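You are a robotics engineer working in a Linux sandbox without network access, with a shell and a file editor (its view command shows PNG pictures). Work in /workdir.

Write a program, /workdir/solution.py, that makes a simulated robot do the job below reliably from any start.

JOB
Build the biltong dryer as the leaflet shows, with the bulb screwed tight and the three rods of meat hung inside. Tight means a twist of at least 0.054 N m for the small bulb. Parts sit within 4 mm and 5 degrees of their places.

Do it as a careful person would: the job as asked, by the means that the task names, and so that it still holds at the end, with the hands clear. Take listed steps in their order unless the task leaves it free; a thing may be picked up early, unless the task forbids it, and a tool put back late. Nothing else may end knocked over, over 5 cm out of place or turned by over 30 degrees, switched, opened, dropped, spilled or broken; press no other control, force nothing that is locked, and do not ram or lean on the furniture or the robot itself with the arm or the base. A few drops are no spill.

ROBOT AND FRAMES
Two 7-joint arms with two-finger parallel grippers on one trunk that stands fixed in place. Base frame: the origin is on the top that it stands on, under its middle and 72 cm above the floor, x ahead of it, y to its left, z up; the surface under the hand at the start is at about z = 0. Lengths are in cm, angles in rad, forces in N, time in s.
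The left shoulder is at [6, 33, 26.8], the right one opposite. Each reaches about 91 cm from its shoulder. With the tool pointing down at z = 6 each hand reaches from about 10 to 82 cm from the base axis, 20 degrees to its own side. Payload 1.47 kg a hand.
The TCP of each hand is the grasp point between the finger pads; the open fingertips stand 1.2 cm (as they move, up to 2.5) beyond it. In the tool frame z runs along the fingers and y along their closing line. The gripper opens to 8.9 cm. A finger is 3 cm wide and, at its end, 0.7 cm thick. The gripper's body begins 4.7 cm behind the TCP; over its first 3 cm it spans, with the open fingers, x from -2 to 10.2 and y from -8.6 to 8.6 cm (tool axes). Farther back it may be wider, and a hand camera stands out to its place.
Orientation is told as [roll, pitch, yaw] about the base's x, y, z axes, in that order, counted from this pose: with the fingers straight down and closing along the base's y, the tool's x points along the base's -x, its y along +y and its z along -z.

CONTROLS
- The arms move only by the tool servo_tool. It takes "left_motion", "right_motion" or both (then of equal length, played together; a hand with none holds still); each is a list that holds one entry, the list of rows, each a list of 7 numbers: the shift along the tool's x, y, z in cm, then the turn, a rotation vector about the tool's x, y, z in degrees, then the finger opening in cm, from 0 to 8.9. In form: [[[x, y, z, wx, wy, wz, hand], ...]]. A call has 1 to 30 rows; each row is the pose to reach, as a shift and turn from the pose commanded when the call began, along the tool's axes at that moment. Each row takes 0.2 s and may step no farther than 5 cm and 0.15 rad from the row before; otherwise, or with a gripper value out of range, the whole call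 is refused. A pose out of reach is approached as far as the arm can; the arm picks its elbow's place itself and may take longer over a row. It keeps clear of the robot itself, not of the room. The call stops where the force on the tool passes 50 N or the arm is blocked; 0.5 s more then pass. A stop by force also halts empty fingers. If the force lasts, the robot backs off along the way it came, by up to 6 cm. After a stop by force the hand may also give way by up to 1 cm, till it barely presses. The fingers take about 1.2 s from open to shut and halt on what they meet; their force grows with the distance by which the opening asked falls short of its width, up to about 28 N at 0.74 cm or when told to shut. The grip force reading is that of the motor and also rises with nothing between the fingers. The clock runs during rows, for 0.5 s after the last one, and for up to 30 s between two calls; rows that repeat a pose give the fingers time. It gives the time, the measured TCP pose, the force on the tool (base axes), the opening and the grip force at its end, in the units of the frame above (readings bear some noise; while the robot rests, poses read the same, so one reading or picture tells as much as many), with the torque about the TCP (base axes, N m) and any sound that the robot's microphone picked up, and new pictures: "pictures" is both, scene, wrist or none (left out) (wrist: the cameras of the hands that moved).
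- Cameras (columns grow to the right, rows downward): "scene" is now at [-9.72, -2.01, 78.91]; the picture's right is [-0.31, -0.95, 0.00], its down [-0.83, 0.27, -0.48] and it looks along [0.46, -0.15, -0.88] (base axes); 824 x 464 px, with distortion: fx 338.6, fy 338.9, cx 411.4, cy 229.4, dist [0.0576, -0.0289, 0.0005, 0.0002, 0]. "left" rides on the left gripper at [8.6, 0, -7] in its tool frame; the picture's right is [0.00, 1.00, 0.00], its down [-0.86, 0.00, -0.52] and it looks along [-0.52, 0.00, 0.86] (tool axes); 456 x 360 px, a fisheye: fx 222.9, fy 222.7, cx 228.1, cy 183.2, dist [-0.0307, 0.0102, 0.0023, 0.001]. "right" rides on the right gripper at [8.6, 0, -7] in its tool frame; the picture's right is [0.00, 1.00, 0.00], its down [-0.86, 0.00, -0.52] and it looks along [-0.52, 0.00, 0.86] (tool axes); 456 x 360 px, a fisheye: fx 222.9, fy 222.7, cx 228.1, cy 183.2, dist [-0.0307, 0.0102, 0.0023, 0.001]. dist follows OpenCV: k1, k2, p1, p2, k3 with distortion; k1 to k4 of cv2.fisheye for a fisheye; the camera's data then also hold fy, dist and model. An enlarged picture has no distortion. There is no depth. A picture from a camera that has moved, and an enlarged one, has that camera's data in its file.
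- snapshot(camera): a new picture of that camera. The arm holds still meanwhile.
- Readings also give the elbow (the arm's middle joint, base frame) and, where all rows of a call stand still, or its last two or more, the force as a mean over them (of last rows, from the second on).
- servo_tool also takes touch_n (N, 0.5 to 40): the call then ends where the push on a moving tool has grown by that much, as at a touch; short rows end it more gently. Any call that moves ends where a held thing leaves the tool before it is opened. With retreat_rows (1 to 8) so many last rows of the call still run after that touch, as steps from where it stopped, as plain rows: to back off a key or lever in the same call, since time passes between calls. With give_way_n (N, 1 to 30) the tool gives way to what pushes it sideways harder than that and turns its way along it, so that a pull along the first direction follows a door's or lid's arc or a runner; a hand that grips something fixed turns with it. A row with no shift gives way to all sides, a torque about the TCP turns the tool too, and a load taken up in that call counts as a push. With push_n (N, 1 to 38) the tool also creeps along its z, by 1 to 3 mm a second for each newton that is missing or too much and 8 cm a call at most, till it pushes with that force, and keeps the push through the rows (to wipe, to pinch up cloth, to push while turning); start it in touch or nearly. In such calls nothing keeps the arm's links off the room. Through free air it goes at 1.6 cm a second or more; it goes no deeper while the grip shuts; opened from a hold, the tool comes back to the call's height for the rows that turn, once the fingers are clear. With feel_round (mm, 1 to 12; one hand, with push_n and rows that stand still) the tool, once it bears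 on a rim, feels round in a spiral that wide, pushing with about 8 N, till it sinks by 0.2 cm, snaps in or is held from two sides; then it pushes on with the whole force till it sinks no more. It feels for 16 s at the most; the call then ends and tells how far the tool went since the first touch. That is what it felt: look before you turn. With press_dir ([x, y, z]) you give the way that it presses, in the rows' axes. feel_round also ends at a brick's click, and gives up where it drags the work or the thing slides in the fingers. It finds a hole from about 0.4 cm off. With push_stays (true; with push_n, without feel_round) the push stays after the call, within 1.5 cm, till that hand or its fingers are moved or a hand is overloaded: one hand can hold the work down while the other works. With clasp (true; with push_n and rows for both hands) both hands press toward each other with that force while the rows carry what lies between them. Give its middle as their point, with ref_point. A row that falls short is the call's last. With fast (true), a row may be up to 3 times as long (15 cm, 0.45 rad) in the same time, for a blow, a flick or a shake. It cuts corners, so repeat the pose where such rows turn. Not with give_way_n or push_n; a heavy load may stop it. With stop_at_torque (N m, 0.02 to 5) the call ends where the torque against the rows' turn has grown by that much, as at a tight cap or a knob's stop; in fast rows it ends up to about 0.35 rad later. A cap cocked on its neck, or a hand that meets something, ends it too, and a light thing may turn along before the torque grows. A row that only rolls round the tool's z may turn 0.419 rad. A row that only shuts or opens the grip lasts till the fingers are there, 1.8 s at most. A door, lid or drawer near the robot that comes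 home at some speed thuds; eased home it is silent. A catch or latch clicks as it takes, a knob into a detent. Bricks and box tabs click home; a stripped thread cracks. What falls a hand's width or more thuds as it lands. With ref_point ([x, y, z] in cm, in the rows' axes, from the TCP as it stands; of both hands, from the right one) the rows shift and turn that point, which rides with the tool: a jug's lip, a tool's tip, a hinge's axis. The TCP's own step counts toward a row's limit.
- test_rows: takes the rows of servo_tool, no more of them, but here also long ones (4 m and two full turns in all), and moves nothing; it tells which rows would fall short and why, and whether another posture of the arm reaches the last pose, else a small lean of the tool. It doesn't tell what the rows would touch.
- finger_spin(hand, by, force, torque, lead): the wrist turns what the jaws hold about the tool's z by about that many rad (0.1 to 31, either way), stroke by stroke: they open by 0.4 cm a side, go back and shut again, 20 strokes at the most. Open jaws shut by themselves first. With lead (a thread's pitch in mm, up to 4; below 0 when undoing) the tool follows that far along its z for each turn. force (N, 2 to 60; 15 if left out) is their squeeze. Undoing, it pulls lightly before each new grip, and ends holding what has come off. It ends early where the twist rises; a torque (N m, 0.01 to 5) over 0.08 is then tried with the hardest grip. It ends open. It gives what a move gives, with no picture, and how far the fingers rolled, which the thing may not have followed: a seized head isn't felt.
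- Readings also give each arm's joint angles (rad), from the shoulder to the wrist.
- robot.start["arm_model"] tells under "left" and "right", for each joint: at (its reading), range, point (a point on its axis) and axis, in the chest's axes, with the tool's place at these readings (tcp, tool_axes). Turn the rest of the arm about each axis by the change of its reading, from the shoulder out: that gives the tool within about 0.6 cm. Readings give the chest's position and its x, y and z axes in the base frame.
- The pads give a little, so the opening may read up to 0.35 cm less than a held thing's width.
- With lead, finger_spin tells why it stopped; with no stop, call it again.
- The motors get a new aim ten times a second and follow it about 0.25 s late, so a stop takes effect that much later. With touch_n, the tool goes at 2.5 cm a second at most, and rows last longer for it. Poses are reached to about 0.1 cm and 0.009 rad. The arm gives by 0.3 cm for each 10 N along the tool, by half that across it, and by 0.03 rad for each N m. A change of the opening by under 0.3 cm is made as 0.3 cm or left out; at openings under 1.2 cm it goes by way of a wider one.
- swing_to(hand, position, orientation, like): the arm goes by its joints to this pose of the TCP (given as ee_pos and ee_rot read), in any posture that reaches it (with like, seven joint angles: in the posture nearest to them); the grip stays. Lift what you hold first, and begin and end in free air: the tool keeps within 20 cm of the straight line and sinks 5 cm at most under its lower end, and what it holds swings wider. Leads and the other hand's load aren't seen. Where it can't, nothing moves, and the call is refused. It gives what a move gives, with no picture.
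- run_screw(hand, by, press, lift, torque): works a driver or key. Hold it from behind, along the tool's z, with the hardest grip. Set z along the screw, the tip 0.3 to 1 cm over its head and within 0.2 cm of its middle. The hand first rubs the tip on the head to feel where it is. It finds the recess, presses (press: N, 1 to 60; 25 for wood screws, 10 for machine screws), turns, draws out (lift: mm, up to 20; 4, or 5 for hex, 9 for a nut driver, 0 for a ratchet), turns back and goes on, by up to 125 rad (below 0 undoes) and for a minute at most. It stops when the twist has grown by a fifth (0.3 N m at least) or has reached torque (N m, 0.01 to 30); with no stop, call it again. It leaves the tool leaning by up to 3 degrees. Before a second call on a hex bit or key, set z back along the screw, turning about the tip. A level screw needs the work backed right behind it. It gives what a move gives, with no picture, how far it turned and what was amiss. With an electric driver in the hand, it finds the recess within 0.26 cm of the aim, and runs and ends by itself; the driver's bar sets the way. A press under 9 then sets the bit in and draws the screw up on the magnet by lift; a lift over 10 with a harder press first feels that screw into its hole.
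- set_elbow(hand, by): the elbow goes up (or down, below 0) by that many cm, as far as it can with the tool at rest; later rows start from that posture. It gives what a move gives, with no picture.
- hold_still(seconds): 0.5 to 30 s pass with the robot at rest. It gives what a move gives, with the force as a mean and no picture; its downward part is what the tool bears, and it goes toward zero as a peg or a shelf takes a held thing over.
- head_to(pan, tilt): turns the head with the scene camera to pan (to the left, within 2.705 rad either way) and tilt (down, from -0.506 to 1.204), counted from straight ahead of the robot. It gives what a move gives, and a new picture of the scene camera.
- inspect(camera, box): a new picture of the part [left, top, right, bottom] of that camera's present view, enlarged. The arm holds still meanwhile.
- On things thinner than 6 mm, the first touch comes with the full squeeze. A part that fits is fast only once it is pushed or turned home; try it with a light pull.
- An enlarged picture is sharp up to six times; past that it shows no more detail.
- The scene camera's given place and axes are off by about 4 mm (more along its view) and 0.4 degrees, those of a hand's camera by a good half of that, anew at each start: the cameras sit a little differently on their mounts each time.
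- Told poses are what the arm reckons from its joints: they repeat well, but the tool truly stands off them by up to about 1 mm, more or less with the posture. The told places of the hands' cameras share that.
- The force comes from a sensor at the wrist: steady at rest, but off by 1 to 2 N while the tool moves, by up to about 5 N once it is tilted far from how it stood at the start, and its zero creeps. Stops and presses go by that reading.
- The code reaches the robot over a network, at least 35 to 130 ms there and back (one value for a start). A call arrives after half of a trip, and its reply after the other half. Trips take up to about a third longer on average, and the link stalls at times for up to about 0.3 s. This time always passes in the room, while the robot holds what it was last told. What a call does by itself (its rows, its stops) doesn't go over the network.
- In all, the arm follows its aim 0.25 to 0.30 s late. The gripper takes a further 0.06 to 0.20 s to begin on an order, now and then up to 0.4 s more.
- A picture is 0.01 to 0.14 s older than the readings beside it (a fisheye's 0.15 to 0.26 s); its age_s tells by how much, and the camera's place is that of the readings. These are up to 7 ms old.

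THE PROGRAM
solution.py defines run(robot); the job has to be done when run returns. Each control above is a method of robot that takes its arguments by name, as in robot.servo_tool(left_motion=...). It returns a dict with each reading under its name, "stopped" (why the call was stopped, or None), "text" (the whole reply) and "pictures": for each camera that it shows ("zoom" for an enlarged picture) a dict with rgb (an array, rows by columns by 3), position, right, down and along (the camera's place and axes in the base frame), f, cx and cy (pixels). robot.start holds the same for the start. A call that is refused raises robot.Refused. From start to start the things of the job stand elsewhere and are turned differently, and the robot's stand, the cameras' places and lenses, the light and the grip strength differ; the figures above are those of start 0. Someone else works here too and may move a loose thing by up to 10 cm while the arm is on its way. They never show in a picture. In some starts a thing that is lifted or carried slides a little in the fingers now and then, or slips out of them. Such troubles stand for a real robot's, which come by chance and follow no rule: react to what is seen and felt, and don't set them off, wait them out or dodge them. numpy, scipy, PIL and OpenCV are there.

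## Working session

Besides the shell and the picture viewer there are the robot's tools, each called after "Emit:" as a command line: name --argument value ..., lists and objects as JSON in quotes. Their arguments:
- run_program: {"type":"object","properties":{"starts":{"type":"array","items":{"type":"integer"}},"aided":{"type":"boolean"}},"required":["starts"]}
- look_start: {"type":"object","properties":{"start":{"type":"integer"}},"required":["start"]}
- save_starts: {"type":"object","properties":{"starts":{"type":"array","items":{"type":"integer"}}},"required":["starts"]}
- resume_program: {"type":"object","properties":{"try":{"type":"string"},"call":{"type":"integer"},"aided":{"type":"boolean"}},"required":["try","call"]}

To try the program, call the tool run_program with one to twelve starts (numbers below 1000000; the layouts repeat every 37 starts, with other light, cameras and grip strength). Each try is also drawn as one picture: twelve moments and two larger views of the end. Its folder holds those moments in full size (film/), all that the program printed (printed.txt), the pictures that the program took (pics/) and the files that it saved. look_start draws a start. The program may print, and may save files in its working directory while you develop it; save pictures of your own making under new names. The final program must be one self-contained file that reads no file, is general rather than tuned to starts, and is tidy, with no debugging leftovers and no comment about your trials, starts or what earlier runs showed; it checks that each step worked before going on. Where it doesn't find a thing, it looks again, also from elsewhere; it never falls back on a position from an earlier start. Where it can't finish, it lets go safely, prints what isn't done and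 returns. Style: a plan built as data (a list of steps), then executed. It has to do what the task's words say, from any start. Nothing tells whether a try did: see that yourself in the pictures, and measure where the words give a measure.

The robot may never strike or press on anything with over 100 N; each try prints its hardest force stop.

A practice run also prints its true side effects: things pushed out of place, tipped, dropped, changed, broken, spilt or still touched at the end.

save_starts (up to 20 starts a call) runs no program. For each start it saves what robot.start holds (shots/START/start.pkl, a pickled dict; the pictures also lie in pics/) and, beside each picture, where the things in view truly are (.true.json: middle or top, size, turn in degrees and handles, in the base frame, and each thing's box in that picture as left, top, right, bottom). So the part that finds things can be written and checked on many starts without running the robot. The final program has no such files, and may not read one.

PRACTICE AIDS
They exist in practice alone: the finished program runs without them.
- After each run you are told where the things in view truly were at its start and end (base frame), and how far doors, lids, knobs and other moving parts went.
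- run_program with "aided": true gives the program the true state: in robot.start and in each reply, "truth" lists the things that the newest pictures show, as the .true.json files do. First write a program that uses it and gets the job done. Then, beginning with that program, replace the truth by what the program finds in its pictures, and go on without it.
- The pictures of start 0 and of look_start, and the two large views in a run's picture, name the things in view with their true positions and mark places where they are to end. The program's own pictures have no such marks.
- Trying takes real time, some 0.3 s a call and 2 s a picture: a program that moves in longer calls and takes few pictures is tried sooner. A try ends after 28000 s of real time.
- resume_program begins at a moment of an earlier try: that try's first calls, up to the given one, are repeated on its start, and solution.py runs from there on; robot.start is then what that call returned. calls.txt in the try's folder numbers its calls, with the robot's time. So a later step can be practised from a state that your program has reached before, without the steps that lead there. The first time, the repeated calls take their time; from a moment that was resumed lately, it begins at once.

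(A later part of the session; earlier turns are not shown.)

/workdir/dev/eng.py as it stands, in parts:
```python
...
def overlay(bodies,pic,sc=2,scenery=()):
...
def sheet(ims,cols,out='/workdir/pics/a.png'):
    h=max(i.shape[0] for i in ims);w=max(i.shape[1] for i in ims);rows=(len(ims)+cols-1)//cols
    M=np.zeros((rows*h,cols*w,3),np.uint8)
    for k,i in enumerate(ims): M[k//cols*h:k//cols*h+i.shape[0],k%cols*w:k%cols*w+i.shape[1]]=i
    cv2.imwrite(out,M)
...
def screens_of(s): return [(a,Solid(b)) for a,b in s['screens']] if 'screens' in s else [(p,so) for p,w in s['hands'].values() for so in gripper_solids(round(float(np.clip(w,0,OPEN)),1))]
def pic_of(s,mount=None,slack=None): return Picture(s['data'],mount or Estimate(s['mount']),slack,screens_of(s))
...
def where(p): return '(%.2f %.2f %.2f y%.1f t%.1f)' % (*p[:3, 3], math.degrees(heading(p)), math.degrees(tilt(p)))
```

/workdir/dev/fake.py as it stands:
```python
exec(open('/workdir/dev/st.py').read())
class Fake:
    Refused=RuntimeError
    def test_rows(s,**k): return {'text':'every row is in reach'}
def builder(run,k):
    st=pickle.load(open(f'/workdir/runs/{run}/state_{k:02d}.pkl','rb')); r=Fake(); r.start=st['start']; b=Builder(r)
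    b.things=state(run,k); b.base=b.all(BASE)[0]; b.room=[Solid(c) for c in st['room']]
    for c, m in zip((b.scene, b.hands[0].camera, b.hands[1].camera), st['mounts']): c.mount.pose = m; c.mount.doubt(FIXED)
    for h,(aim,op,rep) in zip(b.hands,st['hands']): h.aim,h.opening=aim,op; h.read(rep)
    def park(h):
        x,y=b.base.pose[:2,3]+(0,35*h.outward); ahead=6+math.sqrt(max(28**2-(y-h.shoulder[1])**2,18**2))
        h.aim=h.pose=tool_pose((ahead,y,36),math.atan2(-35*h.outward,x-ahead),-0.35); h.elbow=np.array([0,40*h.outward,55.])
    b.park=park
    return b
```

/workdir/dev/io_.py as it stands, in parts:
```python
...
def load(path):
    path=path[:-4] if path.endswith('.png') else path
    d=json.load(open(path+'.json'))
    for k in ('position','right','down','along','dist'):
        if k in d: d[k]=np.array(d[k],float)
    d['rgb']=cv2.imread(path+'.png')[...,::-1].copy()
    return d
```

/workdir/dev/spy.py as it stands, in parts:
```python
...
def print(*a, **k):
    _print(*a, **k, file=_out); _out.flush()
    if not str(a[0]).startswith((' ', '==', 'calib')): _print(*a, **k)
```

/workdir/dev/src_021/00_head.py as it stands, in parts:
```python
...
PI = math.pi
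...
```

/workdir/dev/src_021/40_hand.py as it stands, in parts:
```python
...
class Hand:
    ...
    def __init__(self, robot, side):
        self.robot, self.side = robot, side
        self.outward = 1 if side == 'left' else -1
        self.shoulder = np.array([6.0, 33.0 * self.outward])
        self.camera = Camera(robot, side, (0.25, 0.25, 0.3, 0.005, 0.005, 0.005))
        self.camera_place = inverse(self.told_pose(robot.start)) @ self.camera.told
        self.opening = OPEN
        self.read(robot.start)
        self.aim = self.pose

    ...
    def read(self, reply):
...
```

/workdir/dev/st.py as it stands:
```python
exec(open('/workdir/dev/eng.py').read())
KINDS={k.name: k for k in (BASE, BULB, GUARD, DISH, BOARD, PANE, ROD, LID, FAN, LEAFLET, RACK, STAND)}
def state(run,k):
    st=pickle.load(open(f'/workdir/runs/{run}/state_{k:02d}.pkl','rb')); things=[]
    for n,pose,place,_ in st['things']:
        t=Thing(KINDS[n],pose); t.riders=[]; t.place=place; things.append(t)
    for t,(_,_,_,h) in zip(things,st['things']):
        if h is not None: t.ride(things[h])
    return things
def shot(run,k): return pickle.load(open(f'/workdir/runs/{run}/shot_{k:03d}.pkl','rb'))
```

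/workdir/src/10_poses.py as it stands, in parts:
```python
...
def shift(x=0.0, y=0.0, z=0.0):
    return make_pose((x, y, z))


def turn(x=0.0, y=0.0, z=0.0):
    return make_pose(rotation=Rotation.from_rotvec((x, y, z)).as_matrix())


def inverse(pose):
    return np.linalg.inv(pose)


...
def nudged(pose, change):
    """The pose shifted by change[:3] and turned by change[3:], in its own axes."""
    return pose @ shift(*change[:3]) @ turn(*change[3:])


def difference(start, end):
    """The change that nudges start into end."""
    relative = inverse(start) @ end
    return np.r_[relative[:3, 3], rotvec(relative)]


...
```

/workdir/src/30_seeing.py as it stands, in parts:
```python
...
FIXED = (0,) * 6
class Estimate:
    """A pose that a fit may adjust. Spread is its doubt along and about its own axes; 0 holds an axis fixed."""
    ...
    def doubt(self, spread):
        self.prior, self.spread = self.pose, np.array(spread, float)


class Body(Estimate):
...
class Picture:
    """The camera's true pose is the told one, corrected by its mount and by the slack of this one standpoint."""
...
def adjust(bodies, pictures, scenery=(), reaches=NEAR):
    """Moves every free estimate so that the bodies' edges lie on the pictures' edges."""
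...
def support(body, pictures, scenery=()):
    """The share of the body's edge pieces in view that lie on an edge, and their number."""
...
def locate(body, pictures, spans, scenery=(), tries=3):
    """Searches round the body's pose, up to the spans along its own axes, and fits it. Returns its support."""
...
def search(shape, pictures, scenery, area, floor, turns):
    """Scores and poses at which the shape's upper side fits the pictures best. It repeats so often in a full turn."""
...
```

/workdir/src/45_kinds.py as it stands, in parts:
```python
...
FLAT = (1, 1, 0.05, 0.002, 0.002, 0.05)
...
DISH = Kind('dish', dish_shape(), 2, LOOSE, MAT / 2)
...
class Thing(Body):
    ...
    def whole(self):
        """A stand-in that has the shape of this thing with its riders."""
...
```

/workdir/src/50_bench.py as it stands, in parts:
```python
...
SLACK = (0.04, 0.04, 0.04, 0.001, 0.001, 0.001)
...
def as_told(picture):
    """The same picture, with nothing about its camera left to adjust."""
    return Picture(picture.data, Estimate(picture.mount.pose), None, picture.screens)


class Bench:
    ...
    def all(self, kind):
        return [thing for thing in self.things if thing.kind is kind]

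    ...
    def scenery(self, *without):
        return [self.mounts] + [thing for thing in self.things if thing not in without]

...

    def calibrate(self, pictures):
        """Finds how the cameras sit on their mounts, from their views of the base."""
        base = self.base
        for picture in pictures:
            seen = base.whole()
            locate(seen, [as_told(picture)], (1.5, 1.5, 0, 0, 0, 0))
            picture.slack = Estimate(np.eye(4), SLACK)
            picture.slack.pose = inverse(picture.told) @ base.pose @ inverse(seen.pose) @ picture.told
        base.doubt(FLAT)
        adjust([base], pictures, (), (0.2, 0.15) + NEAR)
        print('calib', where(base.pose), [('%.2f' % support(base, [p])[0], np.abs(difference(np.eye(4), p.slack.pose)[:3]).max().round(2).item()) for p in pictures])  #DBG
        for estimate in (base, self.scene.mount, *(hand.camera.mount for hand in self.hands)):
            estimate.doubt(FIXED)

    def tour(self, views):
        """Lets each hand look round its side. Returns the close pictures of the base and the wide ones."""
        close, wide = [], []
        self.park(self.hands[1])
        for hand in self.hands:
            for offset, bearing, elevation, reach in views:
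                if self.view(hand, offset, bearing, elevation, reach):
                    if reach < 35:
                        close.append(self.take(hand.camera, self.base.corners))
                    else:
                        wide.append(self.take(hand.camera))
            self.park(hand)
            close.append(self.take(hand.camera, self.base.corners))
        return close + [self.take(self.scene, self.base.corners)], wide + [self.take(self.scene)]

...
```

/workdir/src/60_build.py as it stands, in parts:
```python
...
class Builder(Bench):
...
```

```bash
cd /workdir && awk '/== step 1/,0' runs/022_start24/log.txt | cut -c1-190 | head -64
```

```text
== step 1 set the guard over the bulb calls 71 cpu 47
  take left (38.08 48.55 6.43 y-45.3 t17.1) put (32.15 -2.71 8.58 y-123.3 t14.8)
   examine guard 0.47 0.50 0.57 (38.42 48.59 0.26 y-0.0 t3.2) -> (38.20 49.58 0.59 y-0.0 t0.7) 27
   examine guard 0.43 (38.20 49.58 0.59 y-0.0 t0.7) -> (38.27 49.52 0.34 y-0.0 t1.0) 29
   near 0.45
   gripped 245.0 [38.36, 49.5, 6.54] F [0.2, 0.0, 0.2] T [0.04, 0.01, -0.01] w 5.12  
   examine guard 0.32 (38.27 49.52 0.34 y-0.0 t1.0) -> (38.27 49.54 0.39 y0.0 t1.1) 30
   base 0.70 (32.13 -2.71 -0.02 y-3.2 t0.1)
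   sight (32.13 -2.71 -0.02 y-3.2 t0.1) held 0.65 [ 0.131  0.001  0.526  0.003  0.004 -0.001] ['0.47', '0.77', '0.46'] [] 31
   base 0.71 (32.13 -2.58 0.01 y-3.2 t0.2)
   sight (32.13 -2.60 0.02 y-3.2 t0.2) held 0.65 [ 0.019 -0.032 -0.138  0.003  0.002 -0.001] ['0.43', '0.74', '0.73'] [] 34
   stop 259.3 [32.09, -2.77, 8.95] F [-0.1, 0.1, 0.6] T [0.03, 0.0, 0.0] w 5.12 ommanded pose now lies on the row's line, as far along as the tool got 
   lowered to -0.06 (0, 0)
   base 0.85 (32.10 -2.63 0.04 y-3.3 t0.1)
   examine guard 0.66 0.68 (32.10 -2.63 2.44 y-78.3 t0.1) -> (32.02 -2.74 2.34 y-78.4 t0.6) 39
   placed [ 0.09  -0.101 -0.099 -0.006  0.008 -0.001]
== step 2 set the left dish in its pocket calls 99 cpu 52
  take left (24.04 42.13 4.88 y-118.1 t14.7) put (28.09 4.40 4.81 y86.7 t15.0)
   examine dish 0.51 0.58 0.49 (20.42 44.07 0.80 y-27.5 t4.3) -> (19.50 43.80 -0.07 y-28.2 t3.5) 40
   examine dish 0.72 (19.50 43.80 -0.07 y-28.2 t3.5) -> (19.73 43.64 -0.12 y-27.1 t5.5) 42
   near 0.71
   gripped 277.3 [23.29, 41.71, 4.11] F [0.1, 0.2, 2.3] T [0.0, 0.23, -0.01] w 0.31  
   examine dish 0.70 (19.73 43.64 -0.12 y-27.1 t5.5) -> (19.57 43.06 -0.09 y-26.8 t6.3) 43
   base 0.77 (32.20 -2.71 0.01 y-3.2 t0.1)
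   sight (32.17 -2.71 0.01 y-3.2 t0.1) held 0.58 [-0.679 -0.022  0.458 -0.005 -0.018  0.003] ['0.56', '0.67', '0.67'] [] 44
   stop 289.3 [28.05, 3.51, 5.63] F [-0.2, 0.1, 1.1] T [-0.03, -0.08, 0.02] w 0.31 ommanded pose now lies on the row's line, as far along as the tool got 
   lowered to 0.62 (0, 0)
   base 0.72 (32.12 -2.69 0.01 y-3.2 t0.1)
   examine dish 0.44 0.53 (32.51 4.09 1.02 y176.8 t0.1) -> (32.10 4.32 1.48 y176.2 t3.4) 49
   placed [ 0.42  -0.198  0.463 -0.057  0.012 -0.01 ]
set the left dish in its pocket: the dish does not sit in its place
  take left (32.22 6.81 5.08 y176.2 t3.4) put (32.65 6.79 4.47 y176.8 t0.1)
   examine dish 0.59 0.58 0.56 (32.10 4.32 1.48 y176.2 t3.4) -> (32.24 3.18 1.41 y176.6 t2.5) 50
   examine dish 0.59 (32.24 3.18 1.41 y176.6 t2.5) -> (32.11 2.91 1.19 y176.9 t3.6) 52
   near 0.69
   failed 305.1 [32.23, 5.78, 4.95] F [0.3, 0.3, 0.8] T [-0.05, 0.02, -0.01] w 2.6 ommanded pose now lies on the row's line, as far along as the tool got 
set the left dish in its pocket: the dish was not where it had been
   cand dish 0.44 0.42 (32.16 3.44 2.36 y176.4 t4.3)
  take left (32.58 6.07 5.84 y176.4 t4.3) put (32.65 6.79 4.47 y176.8 t0.1)
   examine dish 0.55 0.57 0.57 (32.16 3.44 2.36 y176.4 t4.3) -> (31.81 3.13 0.15 y176.7 t0.7) 59
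   examine dish 0.61 (31.81 3.13 0.15 y176.7 t0.7) -> (31.71 3.17 0.15 y176.7 t2.3) 61
   near 0.66
   failed 355.5 [31.97, 5.77, 4.88] F [-0.1, 0.2, 0.8] T [-0.01, 0.03, 0.01] w 2.6 ommanded pose now lies on the row's line, as far along as the tool got 
set the left dish in its pocket: the dish was not where it had been
   cand dish 0.44 0.45 (32.07 3.60 2.10 y174.7 t6.9)
  take left (32.62 5.98 5.73 y174.7 t6.9) put (32.65 6.79 4.47 y176.8 t0.1)
   examine dish 0.54 0.46 0.49 (32.07 3.60 2.10 y174.7 t6.9) -> (31.99 3.59 2.15 y174.5 t6.7) 68
   examine dish 0.53 (31.99 3.59 2.15 y174.5 t6.7) -> (32.07 3.68 2.22 y175.0 t7.5) 70
   near 0.59
   gripped 407.3 [32.67, 6.13, 5.8] F [0.3, -0.2, 0.2] T [0.04, 0.0, 0.01] w 0.31  
   examine dish 0.44 (32.07 3.68 2.22 y175.0 t7.5) -> (32.10 3.71 2.34 y174.7 t7.7) 71
   stop 410.2 [32.65, 6.83, 7.06] F [-0.1, -0.2, 0.3] T [0.01, -0.01, 0.0] w 0.0 e held thing left the tool; the commanded pose is now the measured one 
SLIP dish (32.50 4.16 3.59 y177.0 t0.4) 410.2
set the left dish in its pocket: the dish slipped from the fingers
   cand dish 0.39 0.48 (32.40 3.87 1.94 y177.6 t2.2)
   cand dish 0.09 0.31 (28.82 4.43 1.93 y174.5 t5.4)
  take left (32.47 6.69 5.29 y177.6 t2.2) put (32.65 6.79 4.47 y176.8 t0.1)
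   examine dish 0.63 0.73 0.68 (32.40 3.87 1.94 y177.6 t2.2) -> (31.72 3.94 0.15 y176.8 t0.7) 78
   examine dish 0.77 (31.72 3.94 0.15 y176.8 t0.7) -> (31.74 3.96 0.18 y176.9 t0.4) 80
   near 0.70
   failed 460.0 [31.91, 6.73, 4.41] F [0.0, -0.1, 0.3] T [0.02, 0.01, -0.01] w 2.65 ommanded pose now lies on the row's line, as far along as the tool got 
set the left dish in its pocket: the dish was not where it had been
   cand dish 0.39 0.42 (32.27 4.76 1.40 y-3.5 t13.9)
  take left (32.42 6.54 5.39 y176.5 t13.9) put (32.65 6.79 4.47 y176.8 t0.1)
```

```bash
cd /workdir && cat > dev/t16.py <<'E'
exec(open('/workdir/dev/fake.py').read())
run='022_start24'
b=builder(run,2)
d=b.all(DISH)[0]
ims=[]
for ks,pose in (((44,45,46),None),((78,79,80),shift(32.4,4.05,1.0)@turn(z=math.radians(177)))):
    for k in ks:
        s=shot(run,k); p=pic_of(s)
        im=cv2.resize(p.rgb.astype(np.uint8)[...,::-1],None,fx=600/p.rgb.shape[1],fy=600/p.rgb.shape[1],interpolation=cv2.INTER_CUBIC)
        if pose is not None:
            d.pose=pose; im=overlay([d],p,600/p.rgb.shape[1],b.scenery(d))
        ims.append(im)
sheet(ims,3)
E
python3 dev/t16.py
```

```text
(no output)
```

View /workdir/pics/a.png

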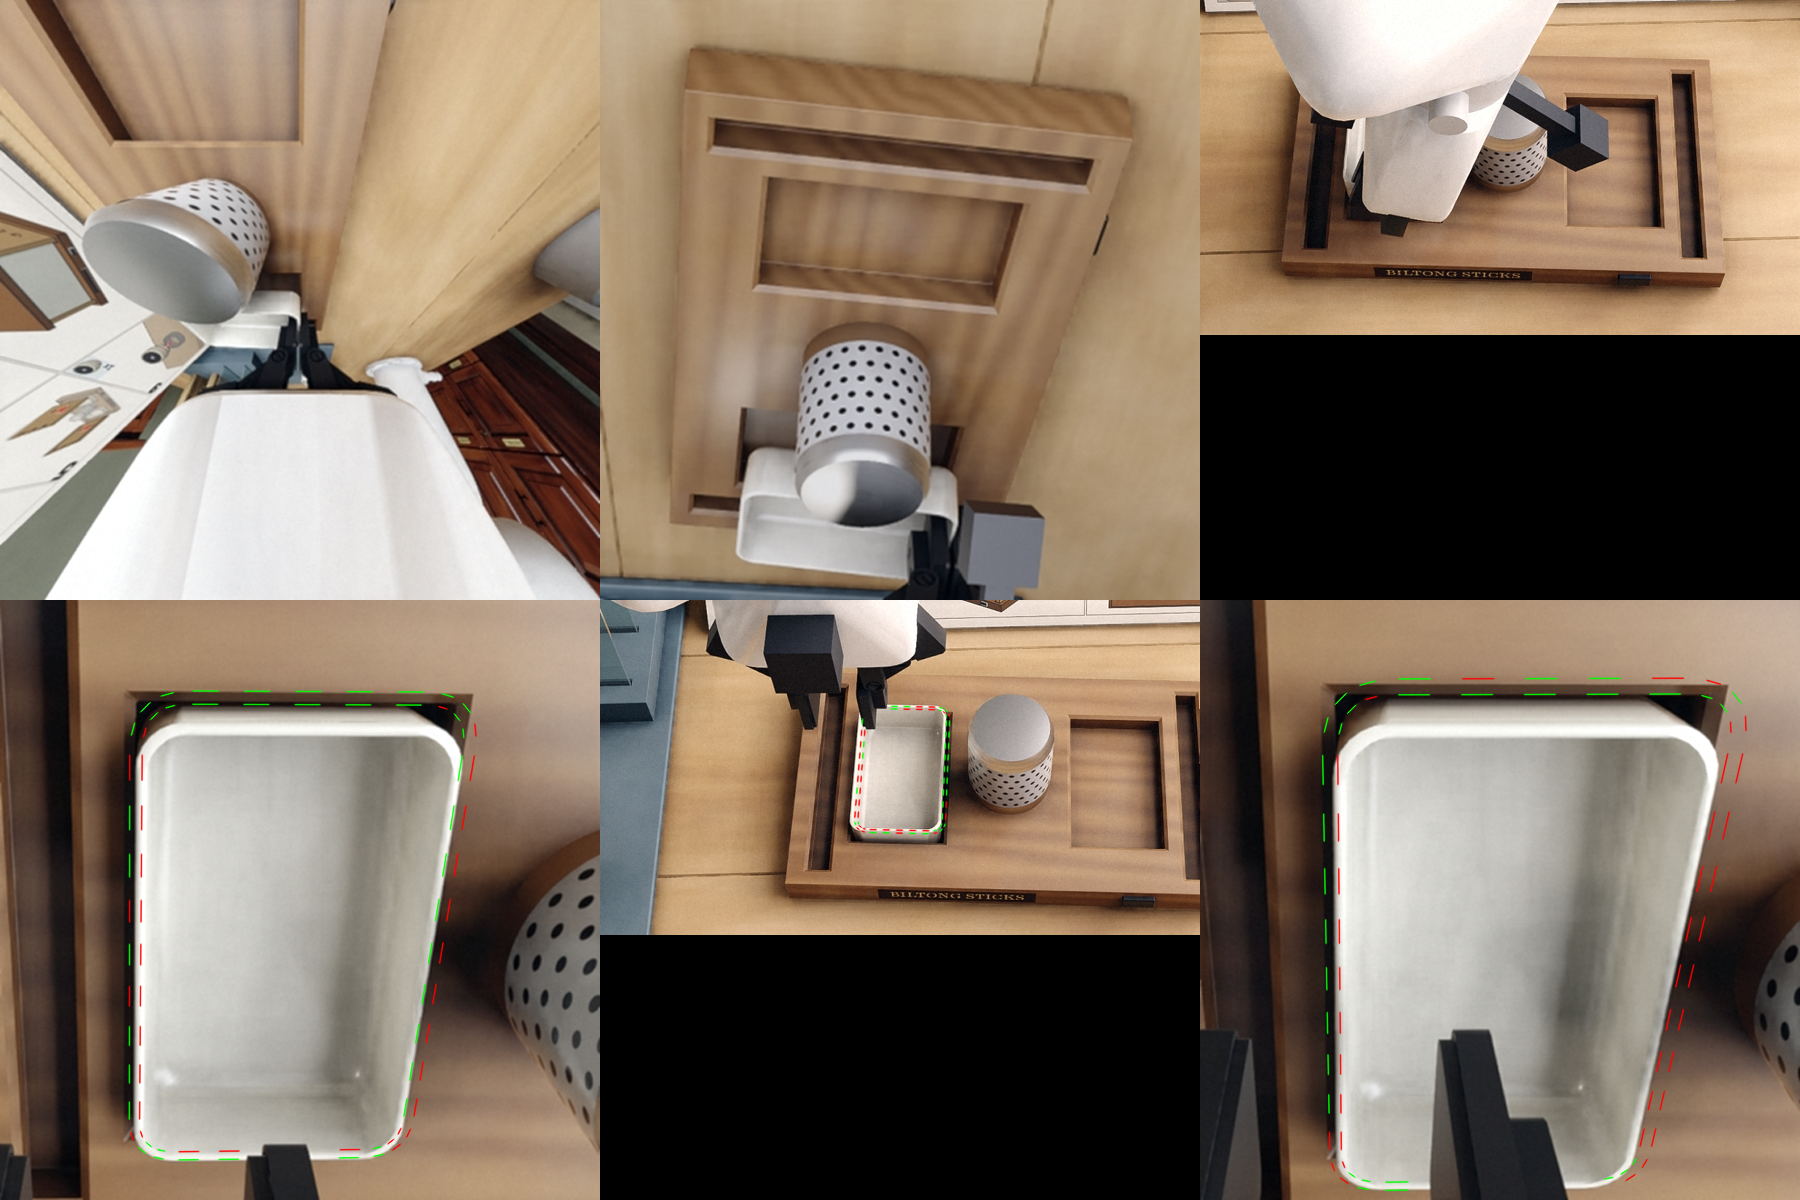

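```bash
cd /workdir && grep -h "^calib" runs/022_start*/log.txt runs/021_start*/log.txt | cut -c1-220; ls -d runs/022_start* | tr '\n' ' '; head -8 runs/022_start24/log.txt | cut -c1-200
```

```text
calib (31.22 -3.53 -0.03 y-0.1 t0.0) [('0.94', 0.04), ('0.97', 0.06), ('0.93', 0.03), ('0.89', 0.05), ('0.93', 0.04), ('0.96', 0.02), ('0.95', 0.0)]
calib (31.26 -8.54 -0.01 y-0.1 t0.1) [('0.93', 0.04), ('0.93', 0.04), ('0.94', 0.04), ('0.82', 0.03), ('0.89', 0.03), ('0.92', 0.04), ('0.92', 0.0)]
calib (26.23 1.48 -0.03 y-0.1 t0.0) [('0.95', 0.03), ('0.94', 0.02), ('0.94', 0.01), ('0.92', 0.03), ('0.95', 0.03), ('0.94', 0.02), ('0.96', 0.0)]
calib (31.23 -13.51 0.01 y-0.0 t0.0) [('0.94', 0.03), ('0.97', 0.02), ('0.94', 0.02), ('0.78', 0.03), ('0.88', 0.02), ('0.90', 0.02), ('0.94', 0.0)]
calib (31.27 -3.46 -0.02 y-0.1 t0.1) [('0.89', 0.05), ('0.89', 0.05), ('0.89', 0.01), ('0.77', 0.04), ('0.87', 0.03), ('0.90', 0.03), ('0.93', 0.0)]
calib (31.30 -13.61 -0.00 y-0.1 t0.1) [('0.85', 0.09), ('0.80', 0.1), ('0.86', 0.03), ('0.88', 0.08), ('0.94', 0.06), ('0.99', 0.03), ('0.97', 0.0)]
calib (31.26 -13.55 -0.06 y-0.0 t0.0) [('0.84', 0.02), ('0.80', 0.02), ('0.80', 0.01), ('0.92', 0.07), ('0.93', 0.05), ('0.93', 0.01), ('0.95', 0.0)]
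calib (31.33 -3.47 -0.00 y0.1 t0.1) [('0.84', 0.06), ('0.81', 0.02), ('0.84', 0.04), ('0.86', 0.04), ('0.90', 0.02), ('0.95', 0.03), ('0.96', 0.0)]
calib (31.28 -3.31 -0.01 y0.0 t0.2) [('0.56', 0.08), ('0.40', 0.18), ('0.53', 0.08), ('0.85', 0.09), ('0.92', 0.1), ('0.96', 0.02), ('0.73', 0.01)]
calib (31.28 -3.43 -0.03 y-0.0 t0.1) [('0.90', 0.03), ('0.88', 0.02), ('0.88', 0.01), ('0.88', 0.02), ('0.90', 0.03), ('0.96', 0.04), ('0.95', 0.0)]
calib (26.21 -18.62 0.01 y-0.1 t0.1) [('0.87', 0.05), ('0.85', 0.03), ('0.84', 0.02), ('0.93', 0.03), ('0.92', 0.04), ('0.95', 0.02), ('0.94', 0.0)]
calib (31.17 6.58 -0.03 y-0.0 t0.1) [('0.94', 0.05), ('0.90', 0.02), ('0.90', 0.03), ('0.78', 0.06), ('0.88', 0.04), ('0.90', 0.02), ('0.95', 0.0)]
calib (31.24 -13.56 0.01 y0.0 t0.1) [('0.94', 0.03), ('0.95', 0.04), ('0.93', 0.04), ('0.95', 0.04), ('0.94', 0.04), ('0.96', 0.02), ('0.94', 0.0)]
calib (31.22 -13.51 -0.03 y-0.1 t0.0) [('0.95', 0.07), ('0.92', 0.06), ('0.91', 0.01), ('0.90', 0.07), ('0.94', 0.06), ('0.98', 0.03), ('0.94', 0.0)]
calib (26.23 -8.57 0.03 y0.0 t0.1) [('0.92', 0.03), ('0.93', 0.03), ('0.92', 0.02), ('0.91', 0.04), ('0.94', 0.03), ('0.98', 0.02), ('0.93', 0.0)]
calib (31.24 -13.53 0.02 y-0.1 t0.1) [('0.90', 0.07), ('0.86', 0.06), ('0.91', 0.04), ('0.90', 0.08), ('0.89', 0.06), ('0.93', 0.05), ('0.96', 0.0)]
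calib (31.23 6.48 0.02 y0.0 t0.0) [('0.88', 0.08), ('0.88', 0.04), ('0.91', 0.03), ('0.90', 0.06), ('0.94', 0.04), ('0.95', 0.03), ('0.95', 0.0)]
calib (31.14 -13.53 0.01 y0.0 t0.1) [('0.93', 0.06), ('0.95', 0.04), ('0.94', 0.04), ('0.88', 0.04), ('0.92', 0.05), ('0.96', 0.03), ('0.95', 0.0)]
calib (31.28 -13.52 0.01 y-0.1 t0.1) [('0.93', 0.05), ('0.94', 0.02), ('0.94', 0.03), ('0.93', 0.05), ('0.92', 0.04), ('0.95', 0.04), ('0.96', 0.0)]
calib (31.22 -8.53 0.03 y0.1 t0.0) [('0.90', 0.04), ('0.87', 0.03), ('0.92', 0.03), ('0.84', 0.03), ('0.92', 0.05), ('0.91', 0.03), ('0.91', 0.0)]
calib (26.12 -18.55 0.01 y-0.0 t0.0) [('0.89', 0.02), ('0.94', 0.01), ('0.89', 0.01), ('0.93', 0.01), ('0.95', 0.02), ('0.93', 0.0)]
calib (26.16 -13.54 0.02 y-0.0 t0.0) [('0.91', 0.04), ('0.89', 0.05), ('0.92', 0.03), ('0.93', 0.03), ('0.95', 0.03), ('0.97', 0.01), ('0.96', 0.0)]
calib (31.16 -13.52 -0.03 y-0.1 t0.0) [('0.79', 0.04), ('0.75', 0.03), ('0.76', 0.01), ('0.84', 0.05), ('0.87', 0.04), ('0.93', 0.02), ('0.97', 0.0)]
calib (31.22 1.50 -0.02 y-0.0 t0.0) [('0.90', 0.02), ('0.86', 0.02), ('0.91', 0.0), ('0.86', 0.04), ('0.93', 0.03), ('0.92', 0.0), ('0.95', 0.0)]
runs/022_start15 runs/022_start16 runs/022_start17 runs/022_start19 runs/022_start20 runs/022_start21 runs/022_start22 runs/022_start23 runs/022_start24 runs/022_start25 runs/022_start35 runs/022_start36    cand base 0.30 0.58 (30.65 -3.90 0.02 y0.0 t0.0)
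calib (31.28 -3.31 -0.01 y0.0 t0.2) [('0.56', 0.08), ('0.40', 0.18), ('0.53', 0.08), ('0.85', 0.09), ('0.92', 0.1), ('0.96', 0.02), ('0.73', 0.01)]
   cand rack 0.26 0.37 (38.26 33.34 -0.15 y-0.2 t0.0)
   cand rack 0.11 0.32 (44.55 33.33 -0.23 y179.8 t0.2)
   cand rack 0.11 0.29 (33.67 33.04 -0.04 y-1.1 t0.0)
   cand rod stand 0.19 0.50 (38.51 -39.82 0.10 y-0.3 t0.1)
   cand rod stand 0.14 0.46 (56.88 -39.92 0.11 y179.8 t0.1)
   cand rod stand 0.12 0.36 (34.30 -39.71 0.08 y-0.2 t0.1)
```

```bash
cd /workdir && cat > dev/t17.py <<'E'
exec(open('/workdir/dev/fake.py').read())
import re
def survey_shots(run):
    out=[];k=1
    while True:
        s=shot(run,k)
        if s['tag']!='': return out
        out.append(s);k+=1
def setup(run):
    st=pickle.load(open(f'/workdir/runs/{run}/state_00.pkl','rb')); r=Fake(); r.start=st['start']; b=Builder(r)
    cams={'scene':b.scene,'left':b.hands[0].camera,'right':b.hands[1].camera}
    S=survey_shots(run)
    pics=[Picture(s['data'],cams[s['camera']].mount,None,screens_of(s)) for s in S]
    for p,s in zip(pics,S): p.name=s['camera']
    m=re.search(r'cand base \S+ \S+ \((\S+) (\S+) (\S+) y(\S+)',open(f'/workdir/runs/{run}/log.txt').read())
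    x,y,z,a=map(float,m.groups()); b.base.pose=shift(x,y,z)@turn(z=math.radians(a))@turn(z=PI if abs(a)>90 else 0); b.things=[b.base]
    close=[p for p in pics if not p.data.get('model')]; wide=[p for p in pics[1:] if p.data.get('model')]
    return b,close,wide
if __name__=='__main__' and len(sys.argv)>1 and 't17' in sys.argv[0]:
    b,close,wide=setup(sys.argv[1])
    for p in close:
        seen=b.base.whole(); sh=locate(seen,[as_told(p)],(1.5,1.5,0,0,0,0)); print(p.name,'%.2f'%sh,where(seen.pose),end=' ')
        seen.doubt((1,1,0.5,0.01,0.01,0.05)); sh=locate(seen,[as_told(p)],(0.5,0.5,0.6,0,0,0)); print('%.2f'%sh,where(seen.pose))
    b.calibrate(close)
    print([difference(np.eye(4),c.mount.pose) for c in (b.scene,b.hands[0].camera,b.hands[1].camera)])
E
python3 dev/t17.py 022_start24; python3 dev/t17.py 022_start21
```

```text
left 0.55 (31.68 -3.48 -0.03 y-0.1 t0.0) 0.88 (31.49 -3.21 -0.75 y-0.0 t0.3)
left 0.39 (31.30 -2.50 -0.11 y-0.1 t0.1) 0.56 (31.08 -2.65 -0.73 y-0.1 t0.4)
left 0.49 (30.91 -3.07 0.02 y0.0 t0.0) 0.86 (30.98 -4.14 -0.71 y-0.0 t0.1)
right 0.83 (31.13 -3.63 0.00 y-0.3 t0.0) 0.83 (31.14 -3.63 0.00 y-0.3 t0.1)
right 0.89 (31.24 -3.31 -0.08 y-0.2 t0.1) 0.89 (31.24 -3.30 -0.10 y-0.2 t0.1)
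right 0.93 (31.33 -3.18 0.07 y-0.3 t0.1) 0.93 (31.33 -3.21 0.09 y-0.2 t0.2)
scene 0.65 (30.60 -3.98 0.12 y0.0 t0.1) 0.92 (30.11 -3.84 0.95 y0.0 t0.2)
calib (31.27 -3.31 -0.02 y-0.0 t0.2) [('0.58', 0.11), ('0.52', 0.22), ('0.49', 0.1), ('0.85', 0.09), ('0.92', 0.1), ('0.96', 0.02), ('0.73', 0.01)]
[array([-0.418, -1.112,  0.839, -0.007, -0.002,  0.004]), array([0.169, 0.537, 0.095, 0.003, 0.004, 0.002]), array([ 0.011, -0.129, -0.125, -0.   ,  0.001, -0.004])]
left 0.80 (31.33 -13.59 0.04 y0.1 t0.1) 0.85 (31.34 -13.62 0.11 y0.1 t0.4)
left 0.78 (31.55 -13.76 0.05 y0.1 t0.1) 0.77 (31.56 -13.77 0.04 y0.2 t0.5)
left 0.83 (31.51 -13.55 -0.12 y0.1 t0.2) 0.84 (31.51 -13.60 -0.17 y0.1 t0.3)
right 0.86 (31.25 -13.21 -0.10 y-0.1 t0.1) 0.85 (31.25 -13.21 -0.12 y-0.1 t0.2)
right 0.91 (31.31 -13.87 -0.11 y-0.2 t0.1) 0.92 (31.31 -13.86 -0.13 y-0.2 t0.3)
right 0.95 (31.25 -13.93 -0.05 y-0.1 t0.1) 0.95 (31.26 -13.90 -0.07 y-0.1 t0.2)
scene 0.94 (30.96 -14.38 -0.12 y-0.1 t0.0) 0.94 (31.03 -14.41 -0.25 y-0.2 t0.3)
calib (31.30 -13.61 -0.00 y-0.1 t0.1) [('0.86', 0.09), ('0.80', 0.1), ('0.86', 0.03), ('0.88', 0.08), ('0.94', 0.06), ('0.99', 0.03), ('0.97', 0.0)]
[array([-0.347, -0.234, -0.204, -0.   , -0.005,  0.001]), array([ 0.037, -0.148, -0.004, -0.003, -0.005,  0.001]), array([-0.085,  0.318,  0.131,  0.001,  0.002,  0.002])]
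```

```bash
cd /workdir && python3 - <<'E'
s=open('src/50_bench.py').read()
a=s.index("    def calibrate(self"); b=s.index("    def tour(")
s=s[:a]+'''    def calibrate(self, pictures):
        """Finds how the cameras sit on their mounts, from their views of the base."""
        base = self.base
        base.doubt(FLAT)
        for spans in ((2.4, 2.4, 2.4), (1.0, 1.0, 1.0), (0.5, 0.5, 0.5)):
            for picture in pictures:
                seen, view = Body(base.shape, base.pose, (1, 1, 1, 0.008, 0.008, 0.02)), as_told(picture)
                locate(seen, [view], (*spans, 0, 0, 0), (), 4)
                picture.slack = Estimate(np.eye(4), SLACK)
                picture.slack.pose = inverse(view.pose) @ base.pose @ inverse(seen.pose) @ view.pose
            adjust([base], pictures)
            print('calib', where(base.pose), [('%.2f' % support(base, [p])[0], np.abs(difference(np.eye(4), p.slack.pose)[:3]).max().round(2).item()) for p in pictures])  #DBG
        for estimate in (base, self.scene.mount, *(hand.camera.mount for hand in self.hands)):
            estimate.doubt(FIXED)

'''+s[b:]
open('src/50_bench.py','w').write(s)
s=open('src/40_hand.py').read()
s=s.replace("(0.25, 0.25, 0.3, 0.005, 0.005, 0.005)","(0.25, 0.25, 0.5, 0.005, 0.005, 0.005)")
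open('src/40_hand.py','w').write(s)
E
cat > dev/t18.py <<'E'
exec(open('/workdir/dev/t17.py').read())
import time,io,contextlib
rng=np.random.default_rng(int(sys.argv[1])); scale=float(sys.argv[2])
for run in sys.argv[3:]:
    b,close,wide=setup(run)
    E={n:nudged(np.eye(4),scale*rng.normal(size=6)*np.array([.25,.25,.45,.004,.004,.004])*(1.7 if n=='scene' else 1)) for n in ('scene','left','right')}
    for p in close: p.told=p.told@E[p.name]
    if scale: b.base.pose=shift(*rng.normal(size=2)*0.4)@b.base.pose
    t=time.time(); f=io.StringIO()
    with contextlib.redirect_stdout(f): b.calibrate(close)
    L=f.getvalue().splitlines()
    print(run,'%.0fs'%(time.time()-t),[min(re.findall(r"'(\d\.\d+)'",l)) for l in L],L[-1][5:40],max(re.findall(r", (\d\.\d+)\)",L[-1])))
E
(python3 dev/t18.py 0 0 022_start24 022_start21 022_start22 021_start8 022_start35 > /tmp/a.txt &  python3 dev/t18.py 1 1.5 022_start24 022_start21 022_start22 021_start8 022_start35 022_start15 022_start16 022_start17 022_start19 022_start20 022_start36 > /tmp/b.txt; wait); cat /tmp/a.txt /tmp/b.txt
```

```text
022_start24 8s ['0.85', '0.85', '0.85']  (31.29 -3.53 0.03 y-0.0 t0.1) [('0 0.05
022_start21 8s ['0.80', '0.80', '0.80']  (31.30 -13.61 -0.01 y-0.1 t0.1) [( 0.1
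022_start22 8s ['0.80', '0.80', '0.80']  (31.26 -13.55 -0.05 y-0.0 t0.0) [( 0.06
021_start8 8s ['0.75', '0.75', '0.75']  (31.16 -13.52 -0.02 y-0.1 t0.0) [( 0.05
022_start35 9s ['0.84', '0.84', '0.84']  (26.21 -18.62 0.01 y-0.1 t0.1) [(' 0.05
022_start24 8s ['0.28', '0.27', '0.26']  (31.31 -3.52 0.03 y0.0 t0.2) [('0. 0.06
022_start21 7s ['0.17', '0.19', '0.19']  (31.30 -13.56 -0.00 y0.3 t0.1) [(' 0.06
022_start22 7s ['0.29', '0.30', '0.30']  (31.28 -13.54 -0.05 y0.2 t0.0) [(' 0.06
021_start8 8s ['0.30', '0.34', '0.33']  (31.12 -13.50 0.01 y0.1 t0.2) [('0 0.08
022_start35 8s ['0.20', '0.24', '0.19']  (26.19 -18.63 0.01 y-0.1 t0.0) [(' 0.04
022_start15 7s ['0.31', '0.32', '0.30']  (31.24 -3.50 -0.03 y-0.1 t0.1) [(' 0.06
022_start16 6s ['0.30', '0.30', '0.30']  (31.31 -8.49 -0.01 y-0.2 t0.1) [(' 0.04
022_start17 9s ['0.24', '0.22', '0.25']  (26.17 1.53 -0.03 y0.0 t0.1) [('0. 0.05
022_start19 6s ['0.32', '0.34', '0.32']  (31.31 -13.49 0.04 y-0.1 t0.1) [(' 0.06
022_start20 6s ['0.22', '0.22', '0.23']  (31.21 -3.30 -0.02 y-0.2 t0.1) [(' 0.05
022_start36 6s ['0.16', '0.18', '0.16']  (31.23 6.59 -0.04 y0.1 t0.1) [('0. 0.05
```

```bash
cd /workdir && sed -i 's/^    print(run,.*$/    print(run,"%.0fs"%(time.time()-t),L[0][6:36],"|".join(" ".join(re.findall(r"\\x27\\d(\\.\\d+)\\x27",l)) for l in (L[0],L[-1])))/' dev/t18.py && python3 dev/t18.py 1 1.5 022_start24 022_start21 022_start22 021_start8
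```

```text
022_start24 8s (31.31 -3.52 0.03 y-0.0 t0.2)  .64 .54 .80 .40 .52 .32 .28|.63 .54 .80 .40 .52 .32 .26
022_start21 6s (31.29 -13.57 -0.00 y0.4 t0.1) .52 .57 .24 .27 .52 .30 .17|.49 .54 .23 .26 .51 .28 .19
022_start22 5s (31.28 -13.55 -0.04 y0.1 t0.0) .84 .80 .38 .43 .51 .29 .53|.82 .80 .35 .41 .51 .30 .52
021_start8 6s (31.10 -13.44 -0.03 y0.1 t0.0) .32 .30 .42 .63 .57 .58 .41|.41 .33 .39 .62 .41 .60 .40
```

```bash
cd /workdir && python3 - <<'E'
s=open('dev/t18.py').read()
s=s.replace("    for p in close: p.told=p.told@E[p.name]\n","""    for p in close:
        p.told=p.told@E[p.name]; p.data=dict(p.data,position=p.told[:3,3],right=p.told[:3,0],down=p.told[:3,1],along=p.told[:3,2])
""")
open('dev/t18.py','w').write(s)
E
(python3 dev/t18.py 1 1.5 022_start24 022_start21 022_start22 021_start8 022_start35 022_start15 022_start16 022_start17 022_start19 022_start20 022_start36 >/tmp/a.txt & python3 dev/t18.py 2 1.0 022_start24 022_start23 022_start25 021_start{3,4,5,6,7,9,10,11} > /tmp/b.txt; wait); cat /tmp/a.txt /tmp/b.txt
```

```text
022_start24 11s (31.29 -3.53 0.04 y-0.0 t0.1)  .90 .88 .87 .85 .92 .95 .94|.89 .88 .87 .85 .92 .95 .94
022_start21 9s (31.30 -13.60 0.00 y0.1 t0.1)  .87 .80 .87 .88 .94 .99 .97|.86 .80 .87 .88 .94 .99 .97
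022_start22 8s (31.26 -13.55 -0.07 y-0.0 t0.0 .84 .80 .80 .92 .94 .94 .95|.84 .80 .80 .92 .94 .94 .95
021_start8 9s (31.16 -13.52 -0.00 y0.0 t0.0) .78 .75 .76 .84 .87 .93 .97|.79 .74 .76 .84 .87 .93 .97
022_start35 8s (26.21 -18.62 0.01 y-0.1 t0.1) .85 .85 .84 .92 .93 .95 .94|.85 .85 .84 .92 .93 .95 .94
022_start15 8s (31.22 -3.54 -0.04 y-0.1 t0.0) .95 .97 .94 .90 .93 .96 .95|.95 .97 .94 .90 .93 .96 .95
022_start16 7s (31.26 -8.54 0.02 y-0.0 t0.1)  .93 .93 .95 .82 .89 .92 .55|.93 .93 .94 .82 .89 .92 .55
022_start17 8s (26.18 1.45 -0.03 y0.1 t0.1) [ .59 .94 .94 .92 .66 .94 .96|.95 .94 .94 .92 .95 .94 .96
022_start19 8s (31.24 -13.51 0.03 y-0.0 t0.0) .94 .97 .94 .77 .86 .90 .94|.94 .97 .94 .77 .86 .90 .94
022_start20 9s (31.27 -3.46 -0.03 y-0.1 t0.2) .90 .89 .89 .79 .87 .92 .93|.90 .89 .89 .79 .87 .91 .93
022_start36 7s (31.17 6.59 -0.02 y0.1 t0.1) [ .93 .90 .90 .79 .88 .91 .95|.93 .90 .90 .79 .88 .91 .95
022_start24 11s (31.29 -3.53 0.03 y-0.0 t0.1)  .90 .88 .87 .85 .92 .95 .94|.90 .88 .88 .85 .92 .95 .94
022_start23 9s (31.33 -3.47 -0.00 y0.0 t0.1)  .84 .81 .84 .86 .90 .96 .96|.84 .81 .84 .86 .90 .96 .96
022_start25 10s (31.28 -3.43 -0.01 y0.0 t0.1)  .90 .87 .88 .88 .91 .95 .81|.90 .87 .88 .88 .90 .96 .95
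021_start3 10s (31.14 -13.53 -0.01 y0.0 t0.1) .94 .94 .94 .89 .92 .96 .95|.94 .94 .94 .89 .92 .96 .95
021_start4 8s (31.28 -13.52 0.00 y-0.0 t0.1) .92 .94 .94 .93 .91 .95 .97|.92 .94 .94 .93 .91 .95 .97
021_start5 8s (31.22 -8.53 0.00 y-0.0 t0.0)  .90 .87 .93 .84 .92 .91 .91|.90 .87 .93 .84 .92 .91 .92
021_start6 6s (26.12 -18.55 0.01 y-0.0 t0.0) .88 .94 .90 .93 .95 .93|.88 .94 .90 .93 .95 .93
021_start7 9s (26.16 -13.53 0.04 y-0.0 t0.0) .90 .89 .92 .93 .95 .97 .96|.90 .89 .92 .93 .95 .97 .96
021_start9 7s (31.22 1.50 -0.03 y-0.1 t0.0)  .90 .85 .92 .86 .93 .92 .95|.90 .85 .91 .86 .93 .92 .95
021_start10 8s (31.24 -13.56 -0.00 y0.0 t0.1) .94 .93 .93 .95 .94 .96 .94|.94 .93 .93 .95 .94 .96 .94
021_start11 7s (31.22 -13.51 -0.04 y-0.1 t0.0 .95 .92 .91 .91 .94 .98 .94|.95 .92 .91 .91 .94 .98 .94
```

```bash
cd /workdir && sed -i 's/for spans in ((2.4, 2.4, 2.4), (1.0, 1.0, 1.0), (0.5, 0.5, 0.5)):/for span in (2.4, 2.4, 0.8):/; s/locate(seen, \[view\], (\*spans, 0, 0, 0), (), 4)/locate(seen, [view], (span, span, span, 0, 0, 0), (), 4)/' src/50_bench.py; for r in 022_start{15,16,20,24,25,23,21,22,36,17,19,35} 021_start{3,4,5,7,8,9,10,11,12,13,14}; do echo $r $(grep -m1 "take " runs/$r/log.txt | sed 's/.*put//') $(grep "spin" runs/$r/log.txt | awk '{print $(NF-1),$NF}') $(grep -A1 "spin.*0\.0[0-9]* " runs/$r/log.txt | tail -1) $(grep finger_spin runs/$r/calls.txt | awk '{print $2}'); done
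```

```text
022_start15 (31.22 -3.53 7.99 y15.0 t9.7) 17.279 -0.46 1.484 -0.48 0.017 -0.50 base 0.51 (31.96 -3.02 -0.00 y-0.8 t0.1) 189.9 213.4 225.7
022_start16 (31.26 -8.53 8.00 y14.9 t9.8) 17.279 -0.67 1.484 -0.72 0.017 -0.71 base 0.86 (31.80 -8.10 -0.04 y-1.8 t0.0) 186.8 210.7 222.6
022_start20 (31.26 -3.47 7.99 y14.9 t9.8) 17.279 -0.22 1.588 -0.26 0.017 -0.26 base 0.50 (31.83 -3.12 0.09 y-1.1 t0.1) 187.0 210.7 223.1
022_start24 (31.27 -3.33 8.00 y15.0 t9.9) 17.279 -0.44 1.466 -0.57 0.035 -0.58 base 0.38 (31.87 -2.74 -0.05 y-0.6 t0.1) 185.9 209.3 221.3
022_start25 (31.28 -3.44 7.99 y15.0 t9.8) 17.279 -0.42 1.1 -0.51 0.035 -0.52 base 0.83 (31.86 -3.10 0.02 y0.4 t0.0) 186.8 210.0 222.3
022_start23 (31.32 -3.48 8.01 y15.1 t9.8) 16.406 -0.40 2.112 -0.47 0.035 -0.48 base 0.94 (31.30 -3.34 -0.00 y-0.0 t0.1) 184.4 209.0 221.1
022_start21 (31.29 -13.60 8.01 y-0.1 t9.8) 16.232 -0.44 2.496 -0.51 0.017 -0.51 base 0.95 (31.28 -13.56 -0.02 y-0.5 t0.1) 187.2 211.7 223.8
022_start22 (31.26 -13.55 7.96 y-0.0 t9.8) 16.232 -0.33 2.513 -0.42 0.017 -0.42 base 0.94 (31.27 -13.52 -0.02 y-0.0 t0.1) 187.8 211.8 224.1
022_start36 (31.18 6.57 7.98 y-120.0 t9.7) 18.5 -0.67 0.035 -0.68 base 0.91 (31.18 6.67 0.01 y-0.0 t0.1) 197.4 209.6
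022_start17 (26.23 1.48 7.98 y-120.1 t9.7) 19.513 -0.60 0.017 -0.61 base 0.94 (26.12 1.66 -0.01 y-0.3 t0.0) 198.5 210.7
022_start19 (31.23 -13.50 8.02 y-0.0 t9.8) 16.232 -0.41 2.478 -0.47 0.017 -0.48 base 0.91 (31.16 -13.45 0.07 y-0.1 t0.0) 185.4 210.2 222.7
022_start35 (26.21 -18.61 8.03 y-0.1 t9.8) 16.406 -0.51 2.025 -0.62 0.017 -0.63 base 0.94 (26.22 -18.54 0.01 y-0.5 t0.1) 189.1 214.4 227.0
021_start3 (31.15 -13.53 8.03 y0.0 t9.7) 16.232 -0.93 2.478 -1.02 0.017 -1.03 base 0.93 (31.15 -13.46 0.02 y-0.0 t0.1) 186.5 211.0 223.8
021_start4 (31.27 -13.52 8.02 y-0.1 t9.8) 16.406 -0.79 2.321 -0.89 0.017 -0.90 base 0.94 (31.12 -13.26 0.01 y-2.1 t0.1) 188.1 212.2 224.6
021_start5 (31.22 -8.53 8.04 y15.1 t9.8) 17.279 -0.33 1.466 -0.43 0.017 -0.44 base 0.85 (31.78 -8.15 0.04 y-1.4 t0.1) 185.6 209.6 222.4
021_start7 (26.16 -13.54 8.04 y-0.0 t9.8) 16.406 -0.39 2.147 -0.44 0.017 -0.44 base 0.95 (26.15 -13.46 0.07 y0.1 t0.0) 185.8 210.5 223.0
021_start8 (31.16 -13.52 7.99 y-0.1 t9.8) 16.232 -0.29 2.496 -0.39 0.017 -0.41 base 0.91 (31.04 -13.49 0.01 y-1.5 t0.1) 190.1 214.7 226.4
021_start9 (31.22 1.49 7.99 y15.0 t9.8) 16.406 -0.40 2.409 -0.50 0.017 -0.51 base 0.94 (31.18 1.48 -0.01 y-0.1 t0.0) 193.7 218.6 230.5
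021_start10 (31.23 -13.55 8.02 y0.0 t9.8) 16.232 -0.64 2.531 -0.75 0.017 -0.75 base 0.93 (31.29 -13.54 0.05 y-0.5 t0.1) 186.6 211.1 223.2
021_start11 (31.22 -13.51 7.99 y-0.1 t9.8) 16.406 -0.41 2.339 -0.53 0.017 -0.53 base 0.95 (31.26 -13.48 0.02 y-0.2 t0.0) 187.8 211.9 223.9
021_start12 (26.23 -8.56 8.04 y0.0 t9.8) 16.232 -0.31 2.688 -0.43 0.035 -0.44 base 0.76 (26.12 -8.54 0.05 y-0.5 t0.2) 186.5 211.6 223.9
021_start13 (31.23 -13.52 8.03 y-0.1 t9.8) 16.232 -0.42 2.531 -0.49 0.035 -0.49 base 0.91 (31.12 -13.46 0.05 y-0.0 t0.0) 183.6 208.1 220.2
021_start14 (31.23 6.48 8.04 y-120.0 t9.7) 18.466 -0.46 0.017 -0.47 base 0.94 (31.27 6.56 0.04 y0.1 t0.0) 193.1 205.3
```

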